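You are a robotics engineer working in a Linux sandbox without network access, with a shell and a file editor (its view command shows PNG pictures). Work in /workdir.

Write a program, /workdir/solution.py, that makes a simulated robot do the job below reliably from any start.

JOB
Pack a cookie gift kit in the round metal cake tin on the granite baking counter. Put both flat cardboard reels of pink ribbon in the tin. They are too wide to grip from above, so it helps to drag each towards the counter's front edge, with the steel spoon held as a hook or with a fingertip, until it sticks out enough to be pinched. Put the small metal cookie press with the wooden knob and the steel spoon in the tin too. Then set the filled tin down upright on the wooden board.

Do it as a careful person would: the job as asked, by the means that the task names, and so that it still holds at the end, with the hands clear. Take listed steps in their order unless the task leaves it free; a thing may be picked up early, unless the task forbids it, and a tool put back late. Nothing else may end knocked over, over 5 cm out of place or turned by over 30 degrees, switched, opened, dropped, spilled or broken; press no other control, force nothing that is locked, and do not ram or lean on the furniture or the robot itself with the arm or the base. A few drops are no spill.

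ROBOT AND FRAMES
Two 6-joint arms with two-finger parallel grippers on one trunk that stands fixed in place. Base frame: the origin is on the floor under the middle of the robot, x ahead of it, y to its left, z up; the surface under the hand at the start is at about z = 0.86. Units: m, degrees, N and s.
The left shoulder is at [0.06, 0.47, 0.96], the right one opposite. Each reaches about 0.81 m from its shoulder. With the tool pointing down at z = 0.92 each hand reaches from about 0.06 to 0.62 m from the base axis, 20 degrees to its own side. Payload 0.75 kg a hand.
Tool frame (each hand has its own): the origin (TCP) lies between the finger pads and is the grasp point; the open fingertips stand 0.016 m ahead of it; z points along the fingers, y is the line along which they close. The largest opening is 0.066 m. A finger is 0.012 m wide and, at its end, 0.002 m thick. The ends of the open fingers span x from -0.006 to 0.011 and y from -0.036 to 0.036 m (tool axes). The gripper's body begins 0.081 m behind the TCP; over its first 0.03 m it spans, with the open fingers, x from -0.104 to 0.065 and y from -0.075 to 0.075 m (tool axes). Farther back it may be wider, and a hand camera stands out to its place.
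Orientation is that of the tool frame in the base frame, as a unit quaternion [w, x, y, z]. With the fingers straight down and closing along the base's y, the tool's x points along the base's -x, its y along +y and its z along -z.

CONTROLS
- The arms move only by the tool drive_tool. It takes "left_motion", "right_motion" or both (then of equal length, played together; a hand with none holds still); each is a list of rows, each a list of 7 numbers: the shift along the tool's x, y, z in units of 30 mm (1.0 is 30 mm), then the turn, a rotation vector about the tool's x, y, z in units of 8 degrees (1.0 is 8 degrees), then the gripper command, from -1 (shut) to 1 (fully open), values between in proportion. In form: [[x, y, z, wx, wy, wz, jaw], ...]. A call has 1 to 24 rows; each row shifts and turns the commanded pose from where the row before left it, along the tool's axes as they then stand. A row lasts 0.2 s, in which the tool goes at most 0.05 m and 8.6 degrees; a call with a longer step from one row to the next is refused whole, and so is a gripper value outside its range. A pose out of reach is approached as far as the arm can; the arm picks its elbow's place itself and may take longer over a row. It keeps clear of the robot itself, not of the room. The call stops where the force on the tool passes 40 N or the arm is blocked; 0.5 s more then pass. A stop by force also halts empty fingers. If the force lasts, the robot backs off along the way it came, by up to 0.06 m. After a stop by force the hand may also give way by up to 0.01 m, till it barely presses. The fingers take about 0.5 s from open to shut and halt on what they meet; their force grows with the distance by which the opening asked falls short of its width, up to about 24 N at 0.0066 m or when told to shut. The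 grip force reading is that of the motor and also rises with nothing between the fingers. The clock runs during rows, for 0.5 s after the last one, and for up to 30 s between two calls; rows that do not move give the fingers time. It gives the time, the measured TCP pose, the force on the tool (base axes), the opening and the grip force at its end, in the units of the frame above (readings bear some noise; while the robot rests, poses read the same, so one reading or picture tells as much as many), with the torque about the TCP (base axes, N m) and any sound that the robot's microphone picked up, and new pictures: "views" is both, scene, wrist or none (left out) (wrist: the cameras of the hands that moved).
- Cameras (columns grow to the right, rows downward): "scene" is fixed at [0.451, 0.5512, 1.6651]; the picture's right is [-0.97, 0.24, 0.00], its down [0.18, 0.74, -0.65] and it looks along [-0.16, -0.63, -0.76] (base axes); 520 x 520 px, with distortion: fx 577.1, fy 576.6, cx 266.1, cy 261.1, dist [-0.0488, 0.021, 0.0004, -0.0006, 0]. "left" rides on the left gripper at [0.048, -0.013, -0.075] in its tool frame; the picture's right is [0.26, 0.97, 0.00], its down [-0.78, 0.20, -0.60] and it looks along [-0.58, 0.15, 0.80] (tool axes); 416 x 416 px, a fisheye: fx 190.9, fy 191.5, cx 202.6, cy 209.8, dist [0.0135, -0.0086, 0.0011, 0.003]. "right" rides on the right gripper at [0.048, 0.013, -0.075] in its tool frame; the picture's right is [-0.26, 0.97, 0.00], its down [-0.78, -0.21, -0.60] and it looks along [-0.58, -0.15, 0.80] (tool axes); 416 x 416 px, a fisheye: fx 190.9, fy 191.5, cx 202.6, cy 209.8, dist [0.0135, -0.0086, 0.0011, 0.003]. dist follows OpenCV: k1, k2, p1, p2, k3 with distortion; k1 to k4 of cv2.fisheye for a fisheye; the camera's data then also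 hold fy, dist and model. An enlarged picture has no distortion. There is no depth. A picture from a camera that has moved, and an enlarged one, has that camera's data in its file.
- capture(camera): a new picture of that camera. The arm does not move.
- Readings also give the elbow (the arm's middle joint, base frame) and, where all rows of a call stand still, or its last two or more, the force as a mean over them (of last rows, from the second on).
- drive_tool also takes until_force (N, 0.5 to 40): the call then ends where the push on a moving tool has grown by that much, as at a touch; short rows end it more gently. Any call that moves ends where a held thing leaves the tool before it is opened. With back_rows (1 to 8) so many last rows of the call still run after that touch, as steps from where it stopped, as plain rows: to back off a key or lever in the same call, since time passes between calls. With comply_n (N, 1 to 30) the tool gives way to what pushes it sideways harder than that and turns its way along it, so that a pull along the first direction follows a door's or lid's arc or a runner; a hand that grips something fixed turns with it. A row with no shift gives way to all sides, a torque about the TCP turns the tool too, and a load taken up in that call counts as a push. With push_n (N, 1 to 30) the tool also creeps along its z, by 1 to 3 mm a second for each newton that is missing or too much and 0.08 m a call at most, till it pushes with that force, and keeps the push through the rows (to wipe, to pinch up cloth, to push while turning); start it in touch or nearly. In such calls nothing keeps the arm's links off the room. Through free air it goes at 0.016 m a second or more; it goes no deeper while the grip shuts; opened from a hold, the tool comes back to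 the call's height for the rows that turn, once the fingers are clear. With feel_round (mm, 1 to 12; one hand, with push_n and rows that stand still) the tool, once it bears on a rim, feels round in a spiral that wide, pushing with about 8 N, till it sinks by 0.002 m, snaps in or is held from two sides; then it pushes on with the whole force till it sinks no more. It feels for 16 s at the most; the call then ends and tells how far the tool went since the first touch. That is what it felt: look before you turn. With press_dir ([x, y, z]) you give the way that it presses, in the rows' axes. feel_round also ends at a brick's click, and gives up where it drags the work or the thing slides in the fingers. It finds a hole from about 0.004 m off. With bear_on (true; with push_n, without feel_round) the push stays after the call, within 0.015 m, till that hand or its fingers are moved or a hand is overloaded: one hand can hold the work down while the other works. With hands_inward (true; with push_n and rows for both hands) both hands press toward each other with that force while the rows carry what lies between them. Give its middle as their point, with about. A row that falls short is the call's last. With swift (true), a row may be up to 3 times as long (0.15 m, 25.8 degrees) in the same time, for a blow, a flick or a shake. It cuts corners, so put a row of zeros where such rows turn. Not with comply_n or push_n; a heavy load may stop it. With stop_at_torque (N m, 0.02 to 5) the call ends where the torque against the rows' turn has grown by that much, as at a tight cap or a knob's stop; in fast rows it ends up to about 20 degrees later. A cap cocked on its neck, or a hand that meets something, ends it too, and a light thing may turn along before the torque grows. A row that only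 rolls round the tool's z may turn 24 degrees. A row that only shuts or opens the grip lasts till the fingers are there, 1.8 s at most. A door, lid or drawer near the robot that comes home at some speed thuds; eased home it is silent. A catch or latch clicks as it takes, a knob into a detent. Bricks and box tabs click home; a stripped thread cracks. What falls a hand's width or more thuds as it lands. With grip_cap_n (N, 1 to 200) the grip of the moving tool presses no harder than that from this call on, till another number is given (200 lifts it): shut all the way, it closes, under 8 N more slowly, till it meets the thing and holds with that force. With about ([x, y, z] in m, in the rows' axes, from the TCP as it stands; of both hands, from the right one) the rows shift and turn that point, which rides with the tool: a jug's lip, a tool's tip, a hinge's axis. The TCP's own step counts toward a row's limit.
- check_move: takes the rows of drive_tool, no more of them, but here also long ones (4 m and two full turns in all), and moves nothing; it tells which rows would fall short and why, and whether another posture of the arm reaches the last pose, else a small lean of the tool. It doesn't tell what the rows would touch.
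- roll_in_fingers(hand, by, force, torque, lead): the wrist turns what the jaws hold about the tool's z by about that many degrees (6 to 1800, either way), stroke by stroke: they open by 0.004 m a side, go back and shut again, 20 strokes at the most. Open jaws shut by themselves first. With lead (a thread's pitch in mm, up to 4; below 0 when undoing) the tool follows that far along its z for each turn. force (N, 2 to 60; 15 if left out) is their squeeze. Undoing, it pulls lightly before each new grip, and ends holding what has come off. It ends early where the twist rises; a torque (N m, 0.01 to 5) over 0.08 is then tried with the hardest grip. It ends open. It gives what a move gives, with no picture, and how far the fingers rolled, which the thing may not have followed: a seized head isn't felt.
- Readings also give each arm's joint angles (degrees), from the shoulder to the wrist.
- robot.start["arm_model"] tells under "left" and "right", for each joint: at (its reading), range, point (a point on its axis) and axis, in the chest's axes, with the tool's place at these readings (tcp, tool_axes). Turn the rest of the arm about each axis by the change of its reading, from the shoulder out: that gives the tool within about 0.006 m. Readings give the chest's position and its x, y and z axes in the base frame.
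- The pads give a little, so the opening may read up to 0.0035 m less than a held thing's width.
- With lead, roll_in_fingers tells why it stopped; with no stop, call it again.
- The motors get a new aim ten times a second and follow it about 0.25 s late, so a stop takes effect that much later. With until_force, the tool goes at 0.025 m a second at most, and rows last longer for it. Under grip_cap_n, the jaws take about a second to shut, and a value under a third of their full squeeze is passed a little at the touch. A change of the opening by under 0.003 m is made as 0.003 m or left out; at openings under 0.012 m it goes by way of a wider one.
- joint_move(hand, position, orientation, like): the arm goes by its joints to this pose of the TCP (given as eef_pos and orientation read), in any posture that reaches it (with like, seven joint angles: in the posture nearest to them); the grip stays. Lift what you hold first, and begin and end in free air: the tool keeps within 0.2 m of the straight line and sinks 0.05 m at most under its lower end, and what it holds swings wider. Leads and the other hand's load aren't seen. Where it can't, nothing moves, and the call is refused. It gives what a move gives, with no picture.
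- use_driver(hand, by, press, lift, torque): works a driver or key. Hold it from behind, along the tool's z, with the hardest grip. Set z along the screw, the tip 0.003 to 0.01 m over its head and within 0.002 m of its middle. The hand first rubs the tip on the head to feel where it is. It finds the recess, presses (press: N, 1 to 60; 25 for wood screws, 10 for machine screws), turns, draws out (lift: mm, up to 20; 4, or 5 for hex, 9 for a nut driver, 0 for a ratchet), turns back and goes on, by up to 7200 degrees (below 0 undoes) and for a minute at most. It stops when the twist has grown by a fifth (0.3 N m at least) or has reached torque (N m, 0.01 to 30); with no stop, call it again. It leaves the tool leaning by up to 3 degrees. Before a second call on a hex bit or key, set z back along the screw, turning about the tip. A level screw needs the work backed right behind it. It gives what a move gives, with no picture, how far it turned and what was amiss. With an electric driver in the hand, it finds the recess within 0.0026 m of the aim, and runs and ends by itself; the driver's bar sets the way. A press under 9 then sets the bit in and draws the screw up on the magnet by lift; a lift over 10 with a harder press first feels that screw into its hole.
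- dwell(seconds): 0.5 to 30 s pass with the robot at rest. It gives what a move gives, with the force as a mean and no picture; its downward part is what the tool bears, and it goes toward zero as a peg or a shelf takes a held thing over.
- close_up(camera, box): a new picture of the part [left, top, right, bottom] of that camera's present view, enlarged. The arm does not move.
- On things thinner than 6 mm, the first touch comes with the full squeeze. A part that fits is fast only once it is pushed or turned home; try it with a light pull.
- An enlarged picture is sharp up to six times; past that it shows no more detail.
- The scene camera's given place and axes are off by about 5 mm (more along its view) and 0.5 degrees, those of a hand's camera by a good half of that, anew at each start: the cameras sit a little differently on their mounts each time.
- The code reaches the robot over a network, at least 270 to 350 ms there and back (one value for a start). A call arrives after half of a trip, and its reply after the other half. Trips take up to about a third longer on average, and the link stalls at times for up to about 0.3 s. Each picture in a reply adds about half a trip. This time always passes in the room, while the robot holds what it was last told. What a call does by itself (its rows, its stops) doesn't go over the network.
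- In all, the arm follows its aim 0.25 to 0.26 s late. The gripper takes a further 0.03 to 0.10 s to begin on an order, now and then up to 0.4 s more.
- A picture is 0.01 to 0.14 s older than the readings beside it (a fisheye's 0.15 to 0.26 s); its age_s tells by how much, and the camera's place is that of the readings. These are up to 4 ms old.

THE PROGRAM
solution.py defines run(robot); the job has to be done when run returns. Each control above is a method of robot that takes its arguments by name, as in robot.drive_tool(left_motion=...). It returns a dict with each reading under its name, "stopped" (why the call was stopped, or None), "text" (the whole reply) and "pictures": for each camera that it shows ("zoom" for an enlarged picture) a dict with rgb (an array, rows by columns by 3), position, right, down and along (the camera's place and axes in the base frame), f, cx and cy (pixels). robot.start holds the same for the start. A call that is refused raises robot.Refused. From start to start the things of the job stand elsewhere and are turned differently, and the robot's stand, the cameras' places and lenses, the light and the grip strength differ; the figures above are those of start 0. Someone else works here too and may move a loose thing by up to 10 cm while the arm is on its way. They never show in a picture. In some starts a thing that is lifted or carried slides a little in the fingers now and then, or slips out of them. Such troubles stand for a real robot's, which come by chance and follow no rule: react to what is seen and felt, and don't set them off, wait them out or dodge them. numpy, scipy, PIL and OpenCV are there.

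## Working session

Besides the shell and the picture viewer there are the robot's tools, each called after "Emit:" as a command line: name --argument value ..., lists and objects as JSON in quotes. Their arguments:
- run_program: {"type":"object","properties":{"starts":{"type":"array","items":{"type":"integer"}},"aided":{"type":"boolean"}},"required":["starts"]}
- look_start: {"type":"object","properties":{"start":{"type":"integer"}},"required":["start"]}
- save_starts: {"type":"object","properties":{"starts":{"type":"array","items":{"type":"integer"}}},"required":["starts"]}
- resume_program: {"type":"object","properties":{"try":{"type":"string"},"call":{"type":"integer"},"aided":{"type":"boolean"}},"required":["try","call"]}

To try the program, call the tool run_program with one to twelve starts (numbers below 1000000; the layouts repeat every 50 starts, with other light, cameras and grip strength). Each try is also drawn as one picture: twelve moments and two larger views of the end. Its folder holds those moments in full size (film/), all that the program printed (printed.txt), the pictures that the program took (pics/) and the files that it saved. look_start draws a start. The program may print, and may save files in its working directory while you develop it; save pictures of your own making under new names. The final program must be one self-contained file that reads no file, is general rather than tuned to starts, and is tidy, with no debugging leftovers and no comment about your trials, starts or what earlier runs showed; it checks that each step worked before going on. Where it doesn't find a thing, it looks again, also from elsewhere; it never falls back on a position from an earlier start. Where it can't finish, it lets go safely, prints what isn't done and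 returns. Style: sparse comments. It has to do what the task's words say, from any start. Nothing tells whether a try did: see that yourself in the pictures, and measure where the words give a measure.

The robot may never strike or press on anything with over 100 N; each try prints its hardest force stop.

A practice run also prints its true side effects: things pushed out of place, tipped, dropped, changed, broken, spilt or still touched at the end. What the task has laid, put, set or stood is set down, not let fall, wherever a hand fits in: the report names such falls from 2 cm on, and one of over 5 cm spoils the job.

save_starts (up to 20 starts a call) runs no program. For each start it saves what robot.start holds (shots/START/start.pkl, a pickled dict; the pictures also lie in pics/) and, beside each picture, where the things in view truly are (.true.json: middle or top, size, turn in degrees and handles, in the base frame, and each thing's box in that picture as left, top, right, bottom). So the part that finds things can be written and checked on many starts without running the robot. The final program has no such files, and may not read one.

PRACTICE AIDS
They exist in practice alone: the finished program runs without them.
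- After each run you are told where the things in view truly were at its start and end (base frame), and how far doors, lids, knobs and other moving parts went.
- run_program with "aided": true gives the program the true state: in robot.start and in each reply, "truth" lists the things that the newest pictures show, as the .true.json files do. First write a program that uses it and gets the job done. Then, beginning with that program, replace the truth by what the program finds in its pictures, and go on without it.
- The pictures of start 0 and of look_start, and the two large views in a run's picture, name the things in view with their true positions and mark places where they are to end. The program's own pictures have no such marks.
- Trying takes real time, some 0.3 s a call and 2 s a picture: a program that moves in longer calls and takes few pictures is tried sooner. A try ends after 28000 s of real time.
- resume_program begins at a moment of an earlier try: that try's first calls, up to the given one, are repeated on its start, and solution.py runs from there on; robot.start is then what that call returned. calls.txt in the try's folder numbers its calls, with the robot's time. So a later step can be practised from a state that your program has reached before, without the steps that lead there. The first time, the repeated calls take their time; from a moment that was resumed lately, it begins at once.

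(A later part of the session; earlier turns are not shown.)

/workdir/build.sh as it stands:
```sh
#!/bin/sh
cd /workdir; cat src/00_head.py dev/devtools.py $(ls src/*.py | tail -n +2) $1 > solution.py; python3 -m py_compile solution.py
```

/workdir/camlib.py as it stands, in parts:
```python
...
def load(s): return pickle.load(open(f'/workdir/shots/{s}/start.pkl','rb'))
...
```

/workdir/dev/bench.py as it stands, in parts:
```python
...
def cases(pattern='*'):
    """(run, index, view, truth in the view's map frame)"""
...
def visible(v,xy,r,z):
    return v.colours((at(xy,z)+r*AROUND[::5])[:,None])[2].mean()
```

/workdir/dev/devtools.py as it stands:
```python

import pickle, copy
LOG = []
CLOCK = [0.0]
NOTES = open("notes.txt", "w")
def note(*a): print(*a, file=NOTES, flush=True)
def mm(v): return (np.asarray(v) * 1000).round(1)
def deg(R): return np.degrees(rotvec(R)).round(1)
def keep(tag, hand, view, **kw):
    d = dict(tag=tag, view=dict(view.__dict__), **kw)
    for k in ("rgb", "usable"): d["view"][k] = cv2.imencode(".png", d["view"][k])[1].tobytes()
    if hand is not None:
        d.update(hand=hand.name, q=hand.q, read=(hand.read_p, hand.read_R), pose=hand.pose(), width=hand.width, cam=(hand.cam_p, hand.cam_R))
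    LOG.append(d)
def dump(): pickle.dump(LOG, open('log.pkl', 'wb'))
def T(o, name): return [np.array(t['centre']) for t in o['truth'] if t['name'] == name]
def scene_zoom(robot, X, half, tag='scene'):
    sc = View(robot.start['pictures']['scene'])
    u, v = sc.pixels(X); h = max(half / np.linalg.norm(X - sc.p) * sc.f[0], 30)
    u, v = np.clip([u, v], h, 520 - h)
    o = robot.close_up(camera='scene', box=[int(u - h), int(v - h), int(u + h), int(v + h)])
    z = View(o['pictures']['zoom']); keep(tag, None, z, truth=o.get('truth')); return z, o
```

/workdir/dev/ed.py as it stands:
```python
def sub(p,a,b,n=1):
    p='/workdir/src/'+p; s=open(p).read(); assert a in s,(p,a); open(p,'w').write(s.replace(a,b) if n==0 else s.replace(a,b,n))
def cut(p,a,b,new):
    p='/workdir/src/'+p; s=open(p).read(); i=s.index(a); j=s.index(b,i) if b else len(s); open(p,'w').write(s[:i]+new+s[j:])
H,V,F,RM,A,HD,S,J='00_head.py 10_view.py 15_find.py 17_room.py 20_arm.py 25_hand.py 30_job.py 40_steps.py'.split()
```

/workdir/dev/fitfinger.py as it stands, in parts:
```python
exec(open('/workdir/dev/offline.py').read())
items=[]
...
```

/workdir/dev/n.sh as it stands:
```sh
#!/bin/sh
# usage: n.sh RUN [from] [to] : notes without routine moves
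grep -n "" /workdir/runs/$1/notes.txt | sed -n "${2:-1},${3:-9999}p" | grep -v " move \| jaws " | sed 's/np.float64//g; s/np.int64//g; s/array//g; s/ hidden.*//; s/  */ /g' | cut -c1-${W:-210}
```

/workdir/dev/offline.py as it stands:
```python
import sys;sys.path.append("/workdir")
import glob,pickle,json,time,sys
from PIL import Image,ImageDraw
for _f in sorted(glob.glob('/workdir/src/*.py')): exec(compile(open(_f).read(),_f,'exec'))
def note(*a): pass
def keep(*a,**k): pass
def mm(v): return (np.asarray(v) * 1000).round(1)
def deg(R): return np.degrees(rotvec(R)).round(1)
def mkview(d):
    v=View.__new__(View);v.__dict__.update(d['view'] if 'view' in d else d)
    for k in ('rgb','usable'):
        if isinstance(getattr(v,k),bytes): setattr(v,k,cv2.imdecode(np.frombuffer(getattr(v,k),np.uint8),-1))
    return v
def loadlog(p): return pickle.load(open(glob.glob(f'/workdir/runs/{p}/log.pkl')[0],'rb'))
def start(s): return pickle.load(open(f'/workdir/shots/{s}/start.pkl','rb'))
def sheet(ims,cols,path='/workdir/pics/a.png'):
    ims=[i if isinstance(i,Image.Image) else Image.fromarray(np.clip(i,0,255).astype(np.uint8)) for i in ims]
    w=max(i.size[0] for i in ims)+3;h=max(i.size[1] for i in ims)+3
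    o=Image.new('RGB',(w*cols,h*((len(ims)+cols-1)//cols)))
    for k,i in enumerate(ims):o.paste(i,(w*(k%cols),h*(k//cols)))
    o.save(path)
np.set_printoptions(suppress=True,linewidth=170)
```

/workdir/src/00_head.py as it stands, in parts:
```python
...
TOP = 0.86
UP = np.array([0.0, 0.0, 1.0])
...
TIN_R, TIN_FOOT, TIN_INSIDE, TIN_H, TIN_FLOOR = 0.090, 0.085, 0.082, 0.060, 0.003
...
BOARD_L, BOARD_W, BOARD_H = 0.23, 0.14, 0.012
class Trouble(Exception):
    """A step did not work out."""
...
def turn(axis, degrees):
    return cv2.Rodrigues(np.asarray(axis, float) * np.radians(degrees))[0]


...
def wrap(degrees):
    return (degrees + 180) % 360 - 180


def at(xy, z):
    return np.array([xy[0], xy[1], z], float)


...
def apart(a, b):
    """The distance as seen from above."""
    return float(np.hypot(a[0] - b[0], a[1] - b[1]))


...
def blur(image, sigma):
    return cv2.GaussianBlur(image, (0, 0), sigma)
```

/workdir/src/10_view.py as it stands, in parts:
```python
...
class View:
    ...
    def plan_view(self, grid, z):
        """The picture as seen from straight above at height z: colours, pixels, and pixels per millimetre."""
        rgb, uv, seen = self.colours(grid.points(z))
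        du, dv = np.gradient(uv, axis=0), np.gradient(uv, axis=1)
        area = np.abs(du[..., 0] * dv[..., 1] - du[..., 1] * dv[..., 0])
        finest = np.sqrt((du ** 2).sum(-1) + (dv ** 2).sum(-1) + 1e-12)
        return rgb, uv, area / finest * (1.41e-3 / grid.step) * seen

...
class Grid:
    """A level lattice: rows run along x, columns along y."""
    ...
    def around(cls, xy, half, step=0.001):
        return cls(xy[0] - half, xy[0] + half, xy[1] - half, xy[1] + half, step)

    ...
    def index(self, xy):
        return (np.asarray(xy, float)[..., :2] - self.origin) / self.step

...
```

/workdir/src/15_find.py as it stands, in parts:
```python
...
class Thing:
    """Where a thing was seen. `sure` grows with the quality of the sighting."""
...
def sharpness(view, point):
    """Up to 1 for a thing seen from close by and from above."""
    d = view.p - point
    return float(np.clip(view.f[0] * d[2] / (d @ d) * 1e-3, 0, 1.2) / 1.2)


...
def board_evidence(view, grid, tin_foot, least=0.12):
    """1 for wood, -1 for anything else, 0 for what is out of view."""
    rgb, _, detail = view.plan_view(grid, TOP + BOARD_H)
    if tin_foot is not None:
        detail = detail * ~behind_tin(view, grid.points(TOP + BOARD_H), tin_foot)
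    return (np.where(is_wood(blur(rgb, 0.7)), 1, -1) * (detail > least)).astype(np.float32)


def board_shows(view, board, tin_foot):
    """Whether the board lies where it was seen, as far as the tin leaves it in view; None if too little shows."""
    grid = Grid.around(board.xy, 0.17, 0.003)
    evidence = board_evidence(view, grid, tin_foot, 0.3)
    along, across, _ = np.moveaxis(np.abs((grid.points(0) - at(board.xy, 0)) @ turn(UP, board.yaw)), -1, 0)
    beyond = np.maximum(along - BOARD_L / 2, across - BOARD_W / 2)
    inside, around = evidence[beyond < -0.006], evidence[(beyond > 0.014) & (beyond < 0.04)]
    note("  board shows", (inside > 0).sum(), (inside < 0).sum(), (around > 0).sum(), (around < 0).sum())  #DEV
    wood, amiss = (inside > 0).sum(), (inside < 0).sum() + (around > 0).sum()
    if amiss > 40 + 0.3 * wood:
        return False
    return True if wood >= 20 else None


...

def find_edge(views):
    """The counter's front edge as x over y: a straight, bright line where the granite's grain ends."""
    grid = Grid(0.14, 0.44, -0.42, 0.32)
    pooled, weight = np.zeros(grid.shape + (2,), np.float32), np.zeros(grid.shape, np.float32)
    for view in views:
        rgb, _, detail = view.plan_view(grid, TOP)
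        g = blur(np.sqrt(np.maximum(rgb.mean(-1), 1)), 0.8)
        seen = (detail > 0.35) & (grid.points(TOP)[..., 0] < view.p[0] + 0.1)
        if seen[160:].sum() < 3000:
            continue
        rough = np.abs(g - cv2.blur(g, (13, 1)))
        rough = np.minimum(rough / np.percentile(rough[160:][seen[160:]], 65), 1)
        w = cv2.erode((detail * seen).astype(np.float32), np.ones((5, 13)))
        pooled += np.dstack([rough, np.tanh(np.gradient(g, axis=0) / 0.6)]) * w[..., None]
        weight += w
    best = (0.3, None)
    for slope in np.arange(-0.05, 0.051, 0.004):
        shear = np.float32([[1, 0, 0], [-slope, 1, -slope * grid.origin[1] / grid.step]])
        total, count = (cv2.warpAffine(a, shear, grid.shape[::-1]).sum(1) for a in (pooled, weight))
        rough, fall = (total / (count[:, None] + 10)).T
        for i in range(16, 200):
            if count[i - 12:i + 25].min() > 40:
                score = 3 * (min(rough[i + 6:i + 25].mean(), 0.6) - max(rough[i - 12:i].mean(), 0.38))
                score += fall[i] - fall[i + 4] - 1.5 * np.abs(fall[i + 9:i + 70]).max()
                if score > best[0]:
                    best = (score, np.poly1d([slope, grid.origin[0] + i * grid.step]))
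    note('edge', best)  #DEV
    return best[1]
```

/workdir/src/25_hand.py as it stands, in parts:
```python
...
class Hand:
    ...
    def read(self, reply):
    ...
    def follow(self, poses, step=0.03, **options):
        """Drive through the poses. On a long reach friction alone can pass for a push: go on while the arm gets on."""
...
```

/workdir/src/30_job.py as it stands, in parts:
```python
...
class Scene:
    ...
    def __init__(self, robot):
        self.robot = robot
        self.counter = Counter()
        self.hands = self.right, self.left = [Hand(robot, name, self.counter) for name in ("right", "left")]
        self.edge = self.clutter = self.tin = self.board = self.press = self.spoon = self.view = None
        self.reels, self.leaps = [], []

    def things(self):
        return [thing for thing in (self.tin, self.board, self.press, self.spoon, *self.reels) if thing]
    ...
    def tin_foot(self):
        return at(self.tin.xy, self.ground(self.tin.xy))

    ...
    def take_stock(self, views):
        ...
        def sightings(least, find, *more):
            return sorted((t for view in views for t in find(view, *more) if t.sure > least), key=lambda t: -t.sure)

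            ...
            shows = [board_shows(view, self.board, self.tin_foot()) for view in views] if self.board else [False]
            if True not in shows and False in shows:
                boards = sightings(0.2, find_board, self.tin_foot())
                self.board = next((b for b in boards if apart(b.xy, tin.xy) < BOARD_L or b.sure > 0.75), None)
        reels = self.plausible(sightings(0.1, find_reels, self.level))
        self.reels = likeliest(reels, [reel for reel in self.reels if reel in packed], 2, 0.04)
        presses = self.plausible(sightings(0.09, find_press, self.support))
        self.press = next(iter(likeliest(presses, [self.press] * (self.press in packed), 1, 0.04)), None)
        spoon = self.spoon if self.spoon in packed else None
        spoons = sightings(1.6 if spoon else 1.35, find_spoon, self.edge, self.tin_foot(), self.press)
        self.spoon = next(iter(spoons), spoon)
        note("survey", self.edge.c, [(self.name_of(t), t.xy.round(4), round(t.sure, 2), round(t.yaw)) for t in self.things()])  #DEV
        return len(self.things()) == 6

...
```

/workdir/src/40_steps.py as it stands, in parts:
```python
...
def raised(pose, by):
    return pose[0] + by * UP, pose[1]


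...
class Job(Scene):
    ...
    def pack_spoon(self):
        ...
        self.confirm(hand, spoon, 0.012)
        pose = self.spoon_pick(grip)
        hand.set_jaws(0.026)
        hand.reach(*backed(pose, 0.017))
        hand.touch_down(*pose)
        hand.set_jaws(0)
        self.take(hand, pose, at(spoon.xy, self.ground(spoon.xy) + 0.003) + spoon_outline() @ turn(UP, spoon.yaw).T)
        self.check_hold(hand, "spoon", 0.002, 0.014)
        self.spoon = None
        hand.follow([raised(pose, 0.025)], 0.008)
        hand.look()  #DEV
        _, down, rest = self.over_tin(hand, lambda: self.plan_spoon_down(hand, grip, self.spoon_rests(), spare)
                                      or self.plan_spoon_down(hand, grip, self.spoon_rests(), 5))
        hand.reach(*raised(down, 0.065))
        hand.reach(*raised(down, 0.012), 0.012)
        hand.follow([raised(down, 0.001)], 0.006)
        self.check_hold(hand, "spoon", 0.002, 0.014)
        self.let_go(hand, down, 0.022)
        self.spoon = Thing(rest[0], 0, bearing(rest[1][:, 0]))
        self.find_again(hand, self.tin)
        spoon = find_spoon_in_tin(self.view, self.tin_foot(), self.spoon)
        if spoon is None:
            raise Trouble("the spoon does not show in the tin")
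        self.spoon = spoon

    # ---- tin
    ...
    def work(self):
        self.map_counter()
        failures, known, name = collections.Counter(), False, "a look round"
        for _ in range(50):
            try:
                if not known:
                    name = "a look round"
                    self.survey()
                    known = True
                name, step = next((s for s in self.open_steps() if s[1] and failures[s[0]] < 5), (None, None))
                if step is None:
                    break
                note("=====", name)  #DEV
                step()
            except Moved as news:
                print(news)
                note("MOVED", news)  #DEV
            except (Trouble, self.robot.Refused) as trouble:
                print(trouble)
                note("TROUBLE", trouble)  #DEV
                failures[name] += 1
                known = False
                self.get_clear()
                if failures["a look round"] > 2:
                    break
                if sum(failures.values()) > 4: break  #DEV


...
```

View /workdir/pics/a.png

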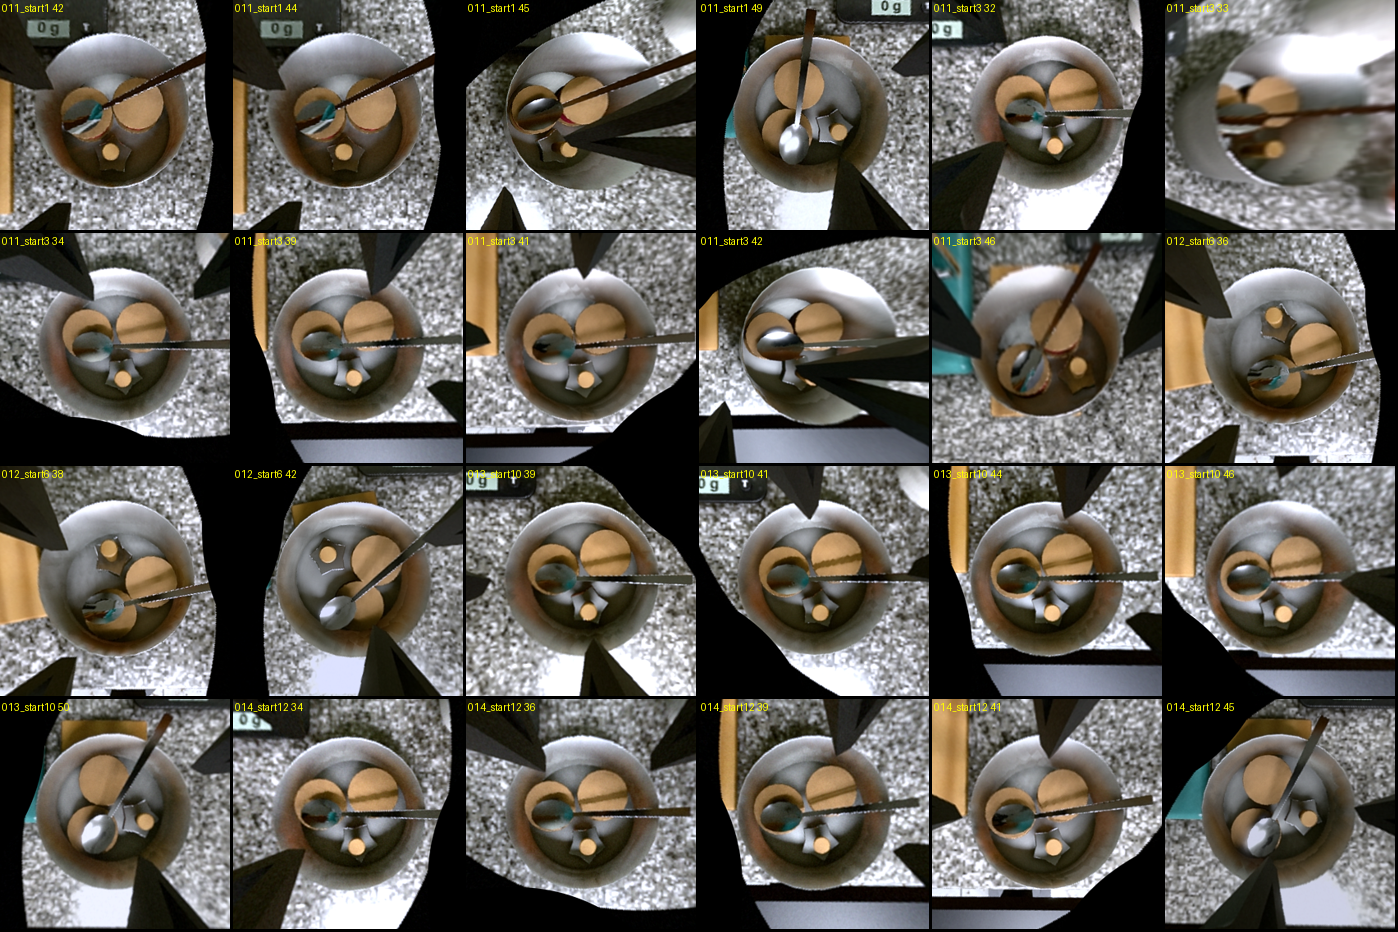

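```bash
cd /workdir && cat > dev/bsi.py <<'EOF'
exec(open('/workdir/dev/bench.py').read())
import os
if not os.path.exists('/tmp/intin.pkl'):
    C=[]
    for run,k,v,T in cases('01*'):
        sp=T.get('spoon',[None])[0]; tin=T.get('tin',[None])[0]
        if not v.located or tin is None or tin['z']>0.905: continue
        if sp is not None and sp['z']>0.95: continue
        if visible(v,tin['xy'],0.09,TOP+0.06)<0.8 or sharpness(v,at(tin['xy'],TOP+0.06))<0.45: continue
        C.append((run,k,v,at(tin['xy'],tin['z']-0.03),sp if sp is not None and apart(sp['xy'],tin['xy'])<0.09 else None))
    pickle.dump([(r,k,v.__dict__,f,s) for r,k,v,f,s in C],open('/tmp/intin.pkl','wb'))
C=[(r,k,mkview(v),f,s) for r,k,v,f,s in pickle.load(open('/tmp/intin.pkl','rb'))]
if len(sys.argv)>1: exec(open(sys.argv[1]).read())
pos,neg=[],[]
t0=time.time()
for run,k,v,foot,sp in C:
    if sp is None and k%2: continue
    t=find_spoon_in_tin(v,foot)
    if sp: pos.append((round(t.sure,2),run[:3]+run[9:],k,round(wrap(t.yaw-sp['yaw'])),round(1000*apart(t.xy,sp['xy']))))
    else: neg.append((round(t.sure,2),run[:3]+run[9:],k))
print(len(pos),len(neg),(time.time()-t0)/(len(pos)+len(neg)))
print(sorted(pos)); print(sorted(neg)[::-1][:12])
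EOF
cat > /tmp/f1.py <<'EOF'
def find_spoon_in_tin(view, foot):
    grid, best = Grid.around(foot, 0.125), Thing(foot, 0)
    rgb, _, detail = view.plan_view(grid, foot[2] + TIN_H)
    layers = np.dstack([blur(np.sqrt(np.maximum(rgb, 0) + 10), 0.7), detail > 0.3]).astype(np.float32)
    aside, along = np.meshgrid(np.arange(-0.06, 0.0601, 0.001), np.arange(-0.028, 0.0801, 0.001), indexing="ij")
    rim = -np.sqrt(TIN_R ** 2 - aside ** 2)
    for yaw in range(0, 360, 2):
        frame = turn(UP, yaw)[:2, :2]
        ij = grid.index(foot[:2] + np.dstack([rim + along, aside]) @ frame.T).astype(np.float32)
        image = cv2.remap(layers, ij[..., 1], ij[..., 0], cv2.INTER_LINEAR)
        d0, d1 = np.gradient(image[..., :3], axis=(0, 1))
        slope = np.gradient(rim, axis=0)[..., None] / 0.001
        across, lengthwise = np.linalg.norm(d0 - slope * d1, axis=-1), np.linalg.norm(d1, axis=-1)
        edge = np.tanh(np.maximum(across - 2 * lengthwise, 0) / K1) * image[..., 3]
        inner, outer = edge[:, 30:].mean(1), edge[:, :26].mean(1)
        grain = np.minimum(lengthwise[:, :24] / 0.4, 1).mean(1)
        smooth = np.minimum(np.roll(grain, 10), np.roll(grain, -10)) - np.convolve(grain, np.ones(5) / 5, "same")
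        def pair(e, ns): return np.max([np.minimum(np.roll(e, n), np.roll(e, -n)) for n in ns], 0)
        score = pair(inner, (2, 3, 4, 5)) + K2 * np.maximum(pair(outer, (4, 5, 6, 7)), smooth)
        score[:8] = score[-8:] = 0
        i = score.argmax()
        if score[i] > best.sure:
            best = Thing(foot[:2] + frame @ [rim[i, 0] + 0.06, aside[i, 0]], score[i], yaw)
    return best
K1,K2=2.0,0.6
EOF
python3 dev/bsi.py /tmp/f1.py
```

```text
36 37 0.3458622808325781
[(0.39, '0113', 42, -6, 59), (0.39, '01415', 46, 6, 46), (0.44, '01310', 46, 1, 2), (0.44, '01415', 42, 42, 28), (0.65, '01415', 41, 0, 6), (0.68, '0113', 41, 2, 1), (0.68, '01415', 45, 0, 4), (0.69, '0111', 49, -1, 7), (0.72, '0126', 36, 2, 15), (0.73, '0126', 38, 2, 15), (0.74, '0113', 32, 0, 2), (0.78, '01415', 36, 0, 12), (0.81, '01412', 45, -1, 8), (0.82, '0148', 36, 0, 2), (0.83, '01415', 34, -2, 12), (0.84, '0126', 42, -4, 7), (0.85, '0113', 46, 6, 2), (0.85, '01310', 50, -1, 3), (0.85, '0148', 43, 3, 3), (0.86, '0113', 39, 2, 1), (0.86, '01415', 39, 0, 6), (0.86, '01415', 48, 4, 4), (0.88, '01310', 44, 1, 2), (0.88, '01412', 34, 0, 5), (0.89, '0148', 47, -4, 6), (0.91, '01310', 41, 1, 2), (0.91, '01412', 41, 2, 8), (0.91, '0148', 41, 1, 4), (0.99, '01412', 39, 0, 8), (1.01, '0111', 44, 6, 3), (1.08, '0111', 42, 6, 3), (1.1, '0113', 34, 0, 2), (1.1, '01310', 39, -1, 3), (1.12, '0111', 45, 0, 2), (1.14, '0148', 38, 2, 1), (1.16, '01412', 36, 2, 5)]
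[(0.46, '0148', 32), (0.46, '01310', 30), (0.45, '01415', 16), (0.45, '01310', 24), (0.45, '01310', 14), (0.45, '0100', 4), (0.44, '0100', 14), (0.43, '01415', 24), (0.42, '01310', 4), (0.42, '0111', 12), (0.4, '0111', 4), (0.38, '0126', 32)]
```

```bash
cd /workdir && python3 - <<'EOF'
exec(open('dev/ed.py').read())
cut(F,'def find_spoon_in_tin','def find_edge','''def find_spoon_in_tin(view, foot):
    """The handle shows as two long, straight edges that run in over the rim."""
    grid, best = Grid.around(foot, 0.125), Thing(foot, 0)
    rgb, _, detail = view.plan_view(grid, foot[2] + TIN_H)
    if (detail > 0.3).mean() < 0.4:
        return []
    layers = np.dstack([blur(np.sqrt(np.maximum(rgb, 0) + 10), 0.7), detail > 0.3]).astype(np.float32)
    aside, along = np.mgrid[-60:61, -28:81] * 0.001
    rim = -np.sqrt(TIN_R ** 2 - aside ** 2)

    def pair(edge, halves):
        return np.max([np.minimum(np.roll(edge, n), np.roll(edge, -n)) for n in halves], 0)

    for yaw in range(0, 360, 2):
        frame = turn(UP, yaw)[:2, :2]
        ij = grid.index(foot[:2] + np.dstack([rim + along, aside]) @ frame.T).astype(np.float32)
        image = cv2.remap(layers, ij[..., 1], ij[..., 0], cv2.INTER_LINEAR)
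        d0, d1 = np.gradient(image[..., :3], axis=(0, 1))
        across, lengthwise = np.linalg.norm(d0 + (aside / rim)[..., None] * d1, axis=-1), np.linalg.norm(d1, axis=-1)
        edge = np.tanh(np.maximum(across - 2 * lengthwise, 0) / 2) * image[..., 3]
        grain = np.minimum(lengthwise[:, :24] / 0.4, 1).mean(1)
        smooth = pair(grain, [10]) - np.convolve(grain, np.ones(5) / 5, "same")
        score = pair(edge[:, 30:].mean(1), range(2, 6)) + 0.6 * np.maximum(pair(edge[:, :26].mean(1), range(4, 8)), smooth)
        i = 8 + score[8:-8].argmax()
        if score[i] > best.sure:
            best = Thing(foot[:2] + frame @ [rim[i, 0] + 0.06, aside[i, 0]], score[i], yaw)
    note("  spoon in tin", round(best.sure, 2), round(best.yaw))  #DEV
    return [best] if best.sure > 0.55 else []


''')
cut(S,'        spoon = self.spoon if self.spoon in packed else None\n','        note("survey"','''        inside = sightings(0, find_spoon_in_tin, self.tin_foot()) if self.spoon_taken else []
        inside += [self.spoon] * (self.spoon in packed)
        outside = sightings(1.6 if inside else 1.35, find_spoon, self.edge, self.tin_foot(), self.press)
        self.spoon = next(iter([t for t in outside if t.sure > 1.5 or t.xy[0] < 0.55] + inside), None)
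''')
sub(S,'''        self.reels, self.leaps = [], []
''','''        self.reels, self.leaps = [], []
        self.spoon_taken = False
''')
sub(J,'''        self.spoon = None
        hand.follow([raised(pose, 0.025)], 0.008)''','''        self.spoon, self.spoon_taken = None, True
        hand.follow([raised(pose, 0.025)], 0.008)''')
sub(J,'''        spoon = find_spoon_in_tin(self.view, self.tin_foot(), self.spoon)
        if spoon is None:
            raise Trouble("the spoon does not show in the tin")
        self.spoon = spoon
''','''        seen = find_spoon_in_tin(self.view, self.tin_foot())
        if not seen:
            raise Trouble("the spoon does not show in the tin")
        self.spoon = seen[0]
''')
sub(J,'''                if sum(failures.values()) > 4: break  #DEV
''','''                if sum(failures.values()) > 6: break  #DEV
''')
EOF
sed -i 's/t=find_spoon_in_tin(v,foot)/t=(find_spoon_in_tin(v,foot)+[Thing(foot,0)])[0]/' dev/bsi.py; python3 dev/bsi.py | cut -c1-500; ./build.sh; W=150 sh dev/n.sh 014_start15 | grep -B12 -A3 "TROUBLE" | head -50
```

```text
36 37 0.270061486387906
[(0.0, '0113', 42, -92, 31), (0.0, '01310', 46, -91, 28), (0.0, '01415', 42, -110, 36), (0.0, '01415', 46, -136, 35), (0.65, '01415', 41, 0, 6), (0.68, '0113', 41, 2, 1), (0.68, '01415', 45, 0, 4), (0.69, '0111', 49, -1, 7), (0.72, '0126', 36, 2, 15), (0.73, '0126', 38, 2, 15), (0.74, '0113', 32, 0, 2), (0.78, '01415', 36, 0, 12), (0.81, '01412', 45, -1, 8), (0.82, '0148', 36, 0, 2), (0.83, '01415', 34, -2, 12), (0.84, '0126', 42, -4, 7), (0.85, '0113', 46, 6, 2), (0.85, '01310', 50, -1, 3), (0.
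[(0.0, '0148', 32), (0.0, '0148', 12), (0.0, '0148', 4), (0.0, '01415', 30), (0.0, '01415', 24), (0.0, '01415', 16), (0.0, '01415', 4), (0.0, '01412', 28), (0.0, '01412', 12), (0.0, '01412', 4), (0.0, '0137', 32), (0.0, '0137', 18)]
321:swing (7, 3, -0.001) 0.78
325:left look 44 77 pos [0.3888 0.0889 0.9385] surprise [-0.5 -1.7 -1.9] [1. 0.2 0. ]
326: board shows 122 0 0 716
332:left RESYNC [-0.42011021 1.45505057 -2.60513597 -0.37346435 1.08475634 -0.69031692]
333:left look 45 104 pos [0.4609 0.0574 1.0116] surprise [-1.5 3. -1.2] [-0. -0.1 0.2]
334: seen tin [0.4682 0.0886] 0 0.19 gone 10.3
335: seen reel [0.5066 0.0959] 0 0.26 gone 6.9
336: seen press [0.4629 0.0434] 0 0.27 gone 3.9
338:left look 46 112 pos [0.3818 0.0725 1.0006] surprise [ 1.4 -1.6 0.9] [ 0.1 -0.2 -0. ]
339: seen tin [0.4675 0.0891] 0 0.17 gone 0.8
340: seen reel [0.5071 0.0965] 0 0.14 gone 0.8
341: board shows 46 0 57 1585
342:TROUBLE the board does not show under the tin
346:left look 47 127 pos [0.2966 0.1495 1.0854] surprise [1.5 0.4 0.9] [-0. 0.1 -0.2]
348:left look 48 100 pos [0.4202 0.0601 1.056 ] surprise [-1.6 0.5 -0.9] [ 0.1 -0.2 0.1]
350:left look 49 124 pos [0.3355 0.0697 1.0812] surprise [ 1. -0.6 0.7] [-0.1 0.1 0.1]
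```

```bash
cd /workdir && W=150 sh dev/n.sh 014_start15 | grep -n "seen board\|survey" | tail -5 | cut -c1-200; python3 - <<'EOF'
exec(open('/workdir/dev/offline.py').read())
L=loadlog('014_start15'); v=mkview(L[46])
print([(t['name'],np.round(t['centre'],3),t.get('turn')) for t in L[46]['truth'] if 'board' in t['name'] or 'tin' in t['name']])
g=Grid.around((0.47,0.1),0.2)
rgb,_,d=v.plan_view(g,TOP+BOARD_H); e=board_evidence(v,g,np.array([0.4675,0.0891,TOP+BOARD_H]),0.3)
sheet([v.rgb,rgb[::-1,::-1],np.repeat(((e+1)*127)[::-1,::-1,None],3,2)],3)
EOF
```

```text
10:19:survey [0.002 0.266] [('tin', ([ 0.5133, -0.1971]), 0.21, 0), ('board', ([0.493, 0.102]), 1.56, 0), ('press', ([ 0.4825, -0.0622]), (0.15), 0), ('s
103:189: seen board [0.49 0.095] 0 1.28 gone 7.6
134:259: seen board [0.494 0.102] 0 1.45 gone 8.1
154:297: seen board [0.494 0.1019] -1 1.39 gone 0.1
193:364:survey [0.002 0.266] [('tin', ([0.467 , 0.0886]), 0.19, 0), ('board', ([0.494 , 0.1019]), 1.39, -1), ('press', ([0.4618, 0.0429]), (0.17), 0), ('s
[('round cake tin', array([0.473, 0.096, 0.902]), None), ('wooden spice board', array([0.5  , 0.11 , 0.866]), None)]
```

View /workdir/pics/a.png

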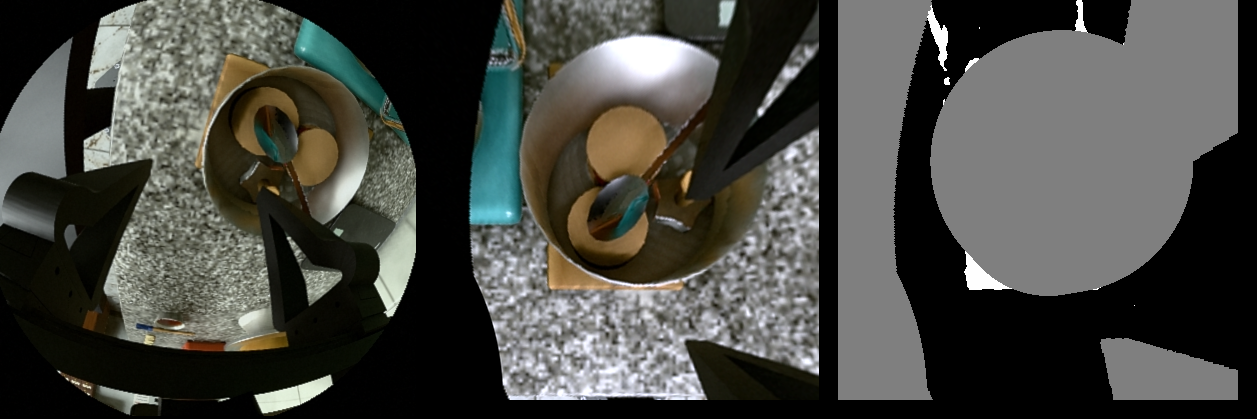

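```bash
cd /workdir && python3 - <<'EOF'
exec(open('dev/ed.py').read())
sub(F,'(inside < 0).sum() + (around > 0).sum()\n','(inside < 0).sum() + 0.4 * (around > 0).sum()\n')
EOF
./build.sh
```

```text
(no output)
```

Emit:
run_program --starts '[13,14,16,17,18,19]' --aided true

```text
start 13: the program ran to its end; ended at 476 s after 220 calls; force stops 0; side effects: none; picture: runs/016_start13/film.png
truly, at the start (base frame, m): ribbon reel middle [0.254, -0.074, 0.871], turned -84.0 degrees; round cake tin middle [0.464, -0.13, 0.89], turned -1.0 degrees; ribbon reel middle [0.264, -0.186, 0.871], turned 139.0 degrees; star cookie press middle [0.393, 0.02, 0.88], turned 90.0 degrees; table spoon middle [0.254, 0.148, 0.863], turned 86.0 degrees; wooden spice board middle [0.45, 0.16, 0.866], turned -180.0 degrees; dish of apricot glaze middle [0.37, -0.37, 0.873], turned 90.0 degrees; stand mixer bowl middle [0.49, 0.33, 0.954], turned -90.0 degrees; stand mixer whisk middle [0.49, 0.35, 0.947], turned to 0.0 degrees (shut 0.0, open 360.0); stand mixer tilt head middle [0.548, 0.35, 1.15], turned to -0.0 degrees (shut 0.0, open 55.0); plain layer gateau middle [0.65, -0.33, 0.978], turned 90.0 degrees; kitchen scale tare button middle [0.604, -0.025, 0.879], slid to -0.0 (shut 0.0, open 0.002); icing turntable plate middle [0.65, -0.33, 0.946], turned to 0.0 degrees (shut 0.0, open 360.0); stand mixer speed dial middle [0.64, 0.294, 1.01], turned to 0.0 degrees (shut 0.0, open 120.0); pastry brush middle [0.37, -0.5, 0.866], turned 180.0 degrees; stand mixer middle [0.538, 0.35, 0.977], turned -90.0 degrees
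truly, at the end (base frame, m): ribbon reel middle [0.395, 0.168, 0.886], turned -35.0 degrees; round cake tin middle [0.433, 0.149, 0.902], turned 27.0 degrees; ribbon reel middle [0.467, 0.177, 0.886], turned -159.0 degrees; star cookie press middle [0.44, 0.101, 0.895], turned -18.0 degrees; table spoon middle [0.471, 0.164, 0.922], turned -179.0 degrees; wooden spice board middle [0.45, 0.16, 0.866], turned -180.0 degrees; dish of apricot glaze middle [0.37, -0.37, 0.873], turned 90.0 degrees; pastry brush middle [0.37, -0.5, 0.866], turned 180.0 degrees; stand mixer bowl middle [0.49, 0.33, 0.954], turned -90.0 degrees; stand mixer whisk middle [0.49, 0.35, 0.947], turned to 0.0 degrees (shut 0.0, open 360.0)
truly, parts that move: stand mixer whisk turns from 0 (shut) to 360 (open) degrees: 0 at the start, 0 to 0 on the way, 0 at the end; stand mixer tilt head turns from 0 (shut) to 55 (open) degrees: -0 at the start, -0 to -0 on the way, -0 at the end; kitchen scale tare button slides from 0 (shut) to 2 (open) mm: -0 at the start, -0 to -0 on the way, -0 at the end; icing turntable plate turns from 0 (shut) to 360 (open) degrees: 0 at the start, 0 to 0 on the way, 0 at the end; stand mixer speed dial turns from 0 (shut) to 120 (open) degrees: 0 at the start, 0 to 0 on the way, 0 at the end; baking counter first drawer slides from 0 (shut) to 380 (open) mm: 0 at the start, 0 to 0 on the way, 0 at the end; baking counter second drawer slides from 0 (shut) to 380 (open) mm: 0 at the start, 0 to 0 on the way, 0 at the end; tart shell iron lid turns from 0 (shut) to 100 (open) degrees: -0 at the start, -0 to -0 on the way, -0 at the end
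the right arm stopped: fell short
Done.

start 14: the program ran to its end; ended at 427 s after 197 calls; force stops 0; side effects: none; picture: runs/016_start14/film.png
truly, at the start (base frame, m): ribbon reel middle [0.303, -0.014, 0.871], turned 3.0 degrees; round cake tin middle [0.48, -0.13, 0.89], turned 90.0 degrees; ribbon reel middle [0.312, -0.154, 0.871], turned 29.0 degrees; star cookie press middle [0.383, 0.008, 0.88], turned 0.0 degrees; table spoon middle [0.3, 0.07, 0.863], turned 180.0 degrees; wooden spice board middle [0.45, 0.16, 0.866], turned -180.0 degrees; dish of apricot glaze middle [0.37, -0.37, 0.873], turned 90.0 degrees; stand mixer bowl middle [0.49, 0.33, 0.954], turned -90.0 degrees; stand mixer whisk middle [0.49, 0.35, 0.947], turned to 0.0 degrees (shut 0.0, open 360.0); stand mixer tilt head middle [0.548, 0.35, 1.15], turned to -0.0 degrees (shut 0.0, open 55.0); kitchen scale tare button middle [0.604, -0.025, 0.879], slid to -0.0 (shut 0.0, open 0.002); stand mixer speed dial middle [0.64, 0.294, 1.01], turned to 0.0 degrees (shut 0.0, open 120.0); stand mixer middle [0.538, 0.35, 0.977], turned -90.0 degrees; baking counter second drawer middle [0.408, -0.26, 0.716], slid to 0.0 (shut 0.0, open 0.38); baking counter first drawer middle [0.408, 0.28, 0.716], slid to 0.0 (shut 0.0, open 0.38)
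truly, at the end (base frame, m): ribbon reel middle [0.47, 0.161, 0.886], turned 85.0 degrees; round cake tin middle [0.432, 0.149, 0.902], turned 147.0 degrees; ribbon reel middle [0.402, 0.183, 0.886], turned 135.0 degrees; star cookie press middle [0.405, 0.114, 0.895], turned -178.0 degrees; table spoon middle [0.459, 0.141, 0.921], turned 150.0 degrees; wooden spice board middle [0.45, 0.16, 0.866], turned -180.0 degrees; dish of apricot glaze middle [0.37, -0.37, 0.873], turned 90.0 degrees; pastry brush middle [0.37, -0.5, 0.866], turned 180.0 degrees; stand mixer bowl middle [0.49, 0.33, 0.954], turned -90.0 degrees; stand mixer whisk middle [0.49, 0.35, 0.947], turned to 0.0 degrees (shut 0.0, open 360.0)
truly, parts that move: stand mixer whisk turns from 0 (shut) to 360 (open) degrees: 0 at the start, 0 to 0 on the way, 0 at the end; stand mixer tilt head turns from 0 (shut) to 55 (open) degrees: -0 at the start, -0 to -0 on the way, -0 at the end; kitchen scale tare button slides from 0 (shut) to 2 (open) mm: -0 at the start, -0 to -0 on the way, -0 at the end; stand mixer speed dial turns from 0 (shut) to 120 (open) degrees: 0 at the start, 0 to 0 on the way, 0 at the end; baking counter second drawer slides from 0 (shut) to 380 (open) mm: 0 at the start, 0 to 0 on the way, 0 at the end; baking counter first drawer slides from 0 (shut) to 380 (open) mm: 0 at the start, 0 to 0 on the way, 0 at the end; icing turntable plate turns from 0 (shut) to 360 (open) degrees: 0 at the start, 0 to 0 on the way, 0 at the end; tart shell iron lid turns from 0 (shut) to 100 (open) degrees: -0 at the start, -0 to -0 on the way, -0 at the end
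Done.

start 16: the program ran to its end; ended at 635 s after 306 calls; force stops 0; side effects: none; picture: runs/016_start16/film.png
truly, at the start (base frame, m): ribbon reel middle [0.33, -0.07, 0.871], turned 90.0 degrees; round cake tin middle [0.472, -0.07, 0.89], turned -178.0 degrees; ribbon reel middle [0.31, -0.249, 0.871], turned 131.0 degrees; star cookie press middle [0.326, 0.014, 0.88], turned -103.0 degrees; table spoon middle [0.246, 0.018, 0.863], turned 95.0 degrees; wooden spice board middle [0.411, 0.154, 0.866], turned -173.0 degrees; dish of apricot glaze middle [0.37, -0.37, 0.873], turned 90.0 degrees; stand mixer bowl middle [0.49, 0.33, 0.954], turned -90.0 degrees; stand mixer whisk middle [0.49, 0.35, 0.947], turned to 0.0 degrees (shut 0.0, open 360.0); stand mixer tilt head middle [0.548, 0.35, 1.15], turned to -0.0 degrees (shut 0.0, open 55.0); pastry brush middle [0.37, -0.5, 0.866], turned 180.0 degrees; plain layer gateau middle [0.65, -0.33, 0.978], turned 90.0 degrees; icing turntable plate middle [0.65, -0.33, 0.946], turned to 0.0 degrees (shut 0.0, open 360.0); baking counter second drawer middle [0.408, -0.26, 0.716], slid to 0.0 (shut 0.0, open 0.38); stand mixer speed dial middle [0.64, 0.294, 1.01], turned to 0.0 degrees (shut 0.0, open 120.0); icing turntable middle [0.65, -0.33, 0.9], turned -90.0 degrees
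truly, at the end (base frame, m): ribbon reel middle [0.424, 0.119, 0.886], turned 125.0 degrees; round cake tin middle [0.392, 0.143, 0.902], turned -177.0 degrees; ribbon reel middle [0.385, 0.185, 0.886], turned 165.0 degrees; star cookie press middle [0.359, 0.125, 0.895], turned -109.0 degrees; table spoon middle [0.353, 0.172, 0.924], turned -40.0 degrees; wooden spice board middle [0.411, 0.154, 0.866], turned -173.0 degrees; dish of apricot glaze middle [0.37, -0.37, 0.873], turned 90.0 degrees; pastry brush middle [0.37, -0.5, 0.866], turned 180.0 degrees; stand mixer bowl middle [0.49, 0.33, 0.954], turned -90.0 degrees; stand mixer whisk middle [0.49, 0.35, 0.947], turned to 0.0 degrees (shut 0.0, open 360.0); stand mixer tilt head middle [0.548, 0.35, 1.15], turned to -0.0 degrees (shut 0.0, open 55.0)
truly, parts that move: stand mixer whisk turns from 0 (shut) to 360 (open) degrees: 0 at the start, 0 to 0 on the way, 0 at the end; stand mixer tilt head turns from 0 (shut) to 55 (open) degrees: -0 at the start, -0 to -0 on the way, -0 at the end; icing turntable plate turns from 0 (shut) to 360 (open) degrees: 0 at the start, 0 to 0 on the way, 0 at the end; baking counter second drawer slides from 0 (shut) to 380 (open) mm: 0 at the start, 0 to 0 on the way, 0 at the end; stand mixer speed dial turns from 0 (shut) to 120 (open) degrees: 0 at the start, 0 to 0 on the way, 0 at the end; kitchen scale tare button slides from 0 (shut) to 2 (open) mm: -0 at the start, -0 to -0 on the way, -0 at the end; baking counter first drawer slides from 0 (shut) to 380 (open) mm: 0 at the start, 0 to 0 on the way, 0 at the end; tart shell iron lid turns from 0 (shut) to 100 (open) degrees: -0 at the start, -0 to -0 on the way, -0 at the end
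the reel is not to be seen
the spoon has moved
the right hand has lost its load
the spoon does not show in the tin
Done.

start 17: the program ran to its end; ended at 542 s after 264 calls; force stops 0; side effects: none; picture: runs/016_start17/film.png
truly, at the start (base frame, m): ribbon reel middle [0.365, -0.081, 0.871], turned -179.0 degrees; round cake tin middle [0.53, -0.18, 0.89], turned 90.0 degrees; ribbon reel middle [0.315, -0.328, 0.871], turned -170.0 degrees; star cookie press middle [0.457, -0.042, 0.88], turned 144.0 degrees; table spoon middle [0.292, 0.063, 0.863], turned 92.0 degrees; wooden spice board middle [0.5, 0.11, 0.866], turned -180.0 degrees; dish of apricot glaze middle [0.42, -0.42, 0.873], turned 90.0 degrees; stand mixer bowl middle [0.54, 0.281, 0.954], turned -90.0 degrees; stand mixer whisk middle [0.54, 0.3, 0.947], turned to 0.0 degrees (shut 0.0, open 360.0); stand mixer tilt head middle [0.597, 0.3, 1.15], turned to -0.0 degrees (shut 0.0, open 55.0); kitchen scale tare button middle [0.654, -0.075, 0.879], slid to -0.0 (shut 0.0, open 0.002); baking counter second drawer middle [0.458, -0.31, 0.716], slid to 0.0 (shut 0.0, open 0.38)
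truly, at the end (base frame, m): ribbon reel middle [0.444, 0.059, 0.886], turned -67.0 degrees; round cake tin middle [0.47, 0.096, 0.902], turned 146.0 degrees; ribbon reel middle [0.513, 0.095, 0.886], turned -86.0 degrees; star cookie press middle [0.447, 0.141, 0.895], turned -160.0 degrees; table spoon middle [0.443, 0.069, 0.923], turned 101.0 degrees; wooden spice board middle [0.5, 0.11, 0.866], turned -180.0 degrees; dish of apricot glaze middle [0.42, -0.42, 0.873], turned 90.0 degrees
truly, parts that move: stand mixer whisk turns from 0 (shut) to 360 (open) degrees: 0 at the start, 0 to 0 on the way, 0 at the end; stand mixer tilt head turns from 0 (shut) to 55 (open) degrees: -0 at the start, -0 to -0 on the way, -0 at the end; kitchen scale tare button slides from 0 (shut) to 2 (open) mm: -0 at the start, -0 to -0 on the way, -0 at the end; baking counter second drawer slides from 0 (shut) to 380 (open) mm: 0 at the start, 0 to 0 on the way, 0 at the end; baking counter first drawer slides from 0 (shut) to 380 (open) mm: 0 at the start, 0 to 0 on the way, 0 at the end; stand mixer speed dial turns from 0 (shut) to 120 (open) degrees: 0 at the start, 0 to 0 on the way, 0 at the end; icing turntable plate turns from 0 (shut) to 360 (open) degrees: 0 at the start, 0 to 0 on the way, 0 at the end
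the spoon has moved
the spoon does not show in the tin
Done.

start 18: the program ran to its end; ended at 413 s after 200 calls; force stops 0; side effects: none; picture: runs/016_start18/film.png
truly, at the start (base frame, m): ribbon reel middle [0.324, -0.033, 0.871], turned -116.0 degrees; round cake tin middle [0.515, -0.163, 0.89], turned 4.0 degrees; ribbon reel middle [0.338, -0.152, 0.871], turned -71.0 degrees; star cookie press middle [0.461, 0.005, 0.88], turned 90.0 degrees; table spoon middle [0.35, 0.07, 0.863], turned -180.0 degrees; wooden spice board middle [0.5, 0.16, 0.866], turned -180.0 degrees; dish of apricot glaze middle [0.42, -0.37, 0.873], turned 90.0 degrees; stand mixer bowl middle [0.54, 0.331, 0.954], turned -90.0 degrees; stand mixer whisk middle [0.54, 0.35, 0.947], turned to 0.0 degrees (shut 0.0, open 360.0); stand mixer tilt head middle [0.597, 0.35, 1.15], turned to -0.0 degrees (shut 0.0, open 55.0); pastry brush middle [0.42, -0.5, 0.866], turned -180.0 degrees; baking counter second drawer middle [0.458, -0.26, 0.716], slid to 0.0 (shut 0.0, open 0.38); kitchen scale tare button middle [0.654, -0.025, 0.879], slid to -0.0 (shut 0.0, open 0.002); plain layer gateau middle [0.7, -0.33, 0.978], turned 90.0 degrees; icing turntable plate middle [0.7, -0.33, 0.946], turned to 0.0 degrees (shut 0.0, open 360.0)
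truly, at the end (base frame, m): ribbon reel middle [0.519, 0.153, 0.886], turned -41.0 degrees; round cake tin middle [0.478, 0.144, 0.902], turned 64.0 degrees; ribbon reel middle [0.446, 0.175, 0.886], turned 40.0 degrees; star cookie press middle [0.464, 0.101, 0.895], turned -86.0 degrees; table spoon middle [0.503, 0.126, 0.921], turned 148.0 degrees; wooden spice board middle [0.5, 0.16, 0.866], turned -180.0 degrees; dish of apricot glaze middle [0.42, -0.37, 0.873], turned 90.0 degrees
truly, parts that move: stand mixer whisk turns from 0 (shut) to 360 (open) degrees: 0 at the start, 0 to 0 on the way, 0 at the end; stand mixer tilt head turns from 0 (shut) to 55 (open) degrees: -0 at the start, -0 to -0 on the way, -0 at the end; baking counter second drawer slides from 0 (shut) to 380 (open) mm: 0 at the start, 0 to 0 on the way, 0 at the end; kitchen scale tare button slides from 0 (shut) to 2 (open) mm: -0 at the start, -0 to -0 on the way, -0 at the end; icing turntable plate turns from 0 (shut) to 360 (open) degrees: 0 at the start, 0 to 0 on the way, 0 at the end; baking counter first drawer slides from 0 (shut) to 380 (open) mm: 0 at the start, 0 to 0 on the way, 0 at the end; stand mixer speed dial turns from 0 (shut) to 120 (open) degrees: 0 at the start, 0 to 0 on the way, 0 at the end; tart shell iron lid turns from 0 (shut) to 100 (open) degrees: -0 at the start, -0 to -0 on the way, -0 at the end
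Done.

start 19: the program ran to its end; ended at 464 s after 223 calls; force stops 0; side effects: none; picture: runs/016_start19/film.png
truly, at the start (base frame, m): ribbon reel middle [0.288, -0.076, 0.871], turned -154.0 degrees; round cake tin middle [0.48, -0.18, 0.89], turned 90.0 degrees; ribbon reel middle [0.328, -0.298, 0.871], turned -98.0 degrees; star cookie press middle [0.393, -0.03, 0.88], turned 90.0 degrees; table spoon middle [0.25, 0.11, 0.863], turned -79.0 degrees; wooden spice board middle [0.45, 0.11, 0.866], turned -180.0 degrees; dish of apricot glaze middle [0.37, -0.42, 0.873], turned 90.0 degrees; stand mixer bowl middle [0.49, 0.28, 0.954], turned -90.0 degrees; stand mixer tilt head middle [0.548, 0.3, 1.15], turned to -0.0 degrees (shut 0.0, open 55.0); stand mixer speed dial middle [0.64, 0.244, 1.01], turned to 0.0 degrees (shut 0.0, open 120.0); kitchen scale tare button middle [0.604, -0.075, 0.879], slid to -0.0 (shut 0.0, open 0.002); stand mixer middle [0.538, 0.3, 0.977], turned -90.0 degrees; plain layer gateau middle [0.65, -0.38, 0.978], turned 90.0 degrees; baking counter second drawer middle [0.408, -0.31, 0.716], slid to 0.0 (shut 0.0, open 0.38); pastry brush middle [0.37, -0.55, 0.866], turned 180.0 degrees; icing turntable plate middle [0.65, -0.38, 0.946], turned to 0.0 degrees (shut 0.0, open 360.0)
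truly, at the end (base frame, m): ribbon reel middle [0.399, 0.128, 0.886], turned -105.0 degrees; round cake tin middle [0.432, 0.1, 0.902], turned 122.0 degrees; ribbon reel middle [0.475, 0.11, 0.886], turned -16.0 degrees; star cookie press middle [0.423, 0.061, 0.895], turned 109.0 degrees; table spoon middle [0.452, 0.09, 0.92], turned 142.0 degrees; wooden spice board middle [0.45, 0.11, 0.866], turned -180.0 degrees; dish of apricot glaze middle [0.37, -0.42, 0.873], turned 90.0 degrees; stand mixer whisk middle [0.49, 0.3, 0.947], turned to 0.0 degrees (shut 0.0, open 360.0); stand mixer bowl middle [0.49, 0.28, 0.954], turned -90.0 degrees
truly, parts that move: stand mixer tilt head turns from 0 (shut) to 55 (open) degrees: -0 at the start, -0 to -0 on the way, -0 at the end; stand mixer speed dial turns from 0 (shut) to 120 (open) degrees: 0 at the start, 0 to 0 on the way, 0 at the end; kitchen scale tare button slides from 0 (shut) to 2 (open) mm: -0 at the start, -0 to -0 on the way, -0 at the end; baking counter second drawer slides from 0 (shut) to 380 (open) mm: 0 at the start, 0 to 0 on the way, 0 at the end; icing turntable plate turns from 0 (shut) to 360 (open) degrees: 0 at the start, 0 to 0 on the way, 0 at the end; stand mixer whisk turns from 0 (shut) to 360 (open) degrees: 0 at the start, 0 to 0 on the way, 0 at the end; baking counter first drawer slides from 0 (shut) to 380 (open) mm: 0 at the start, 0 to 0 on the way, 0 at the end
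the reel has moved
Done.
```

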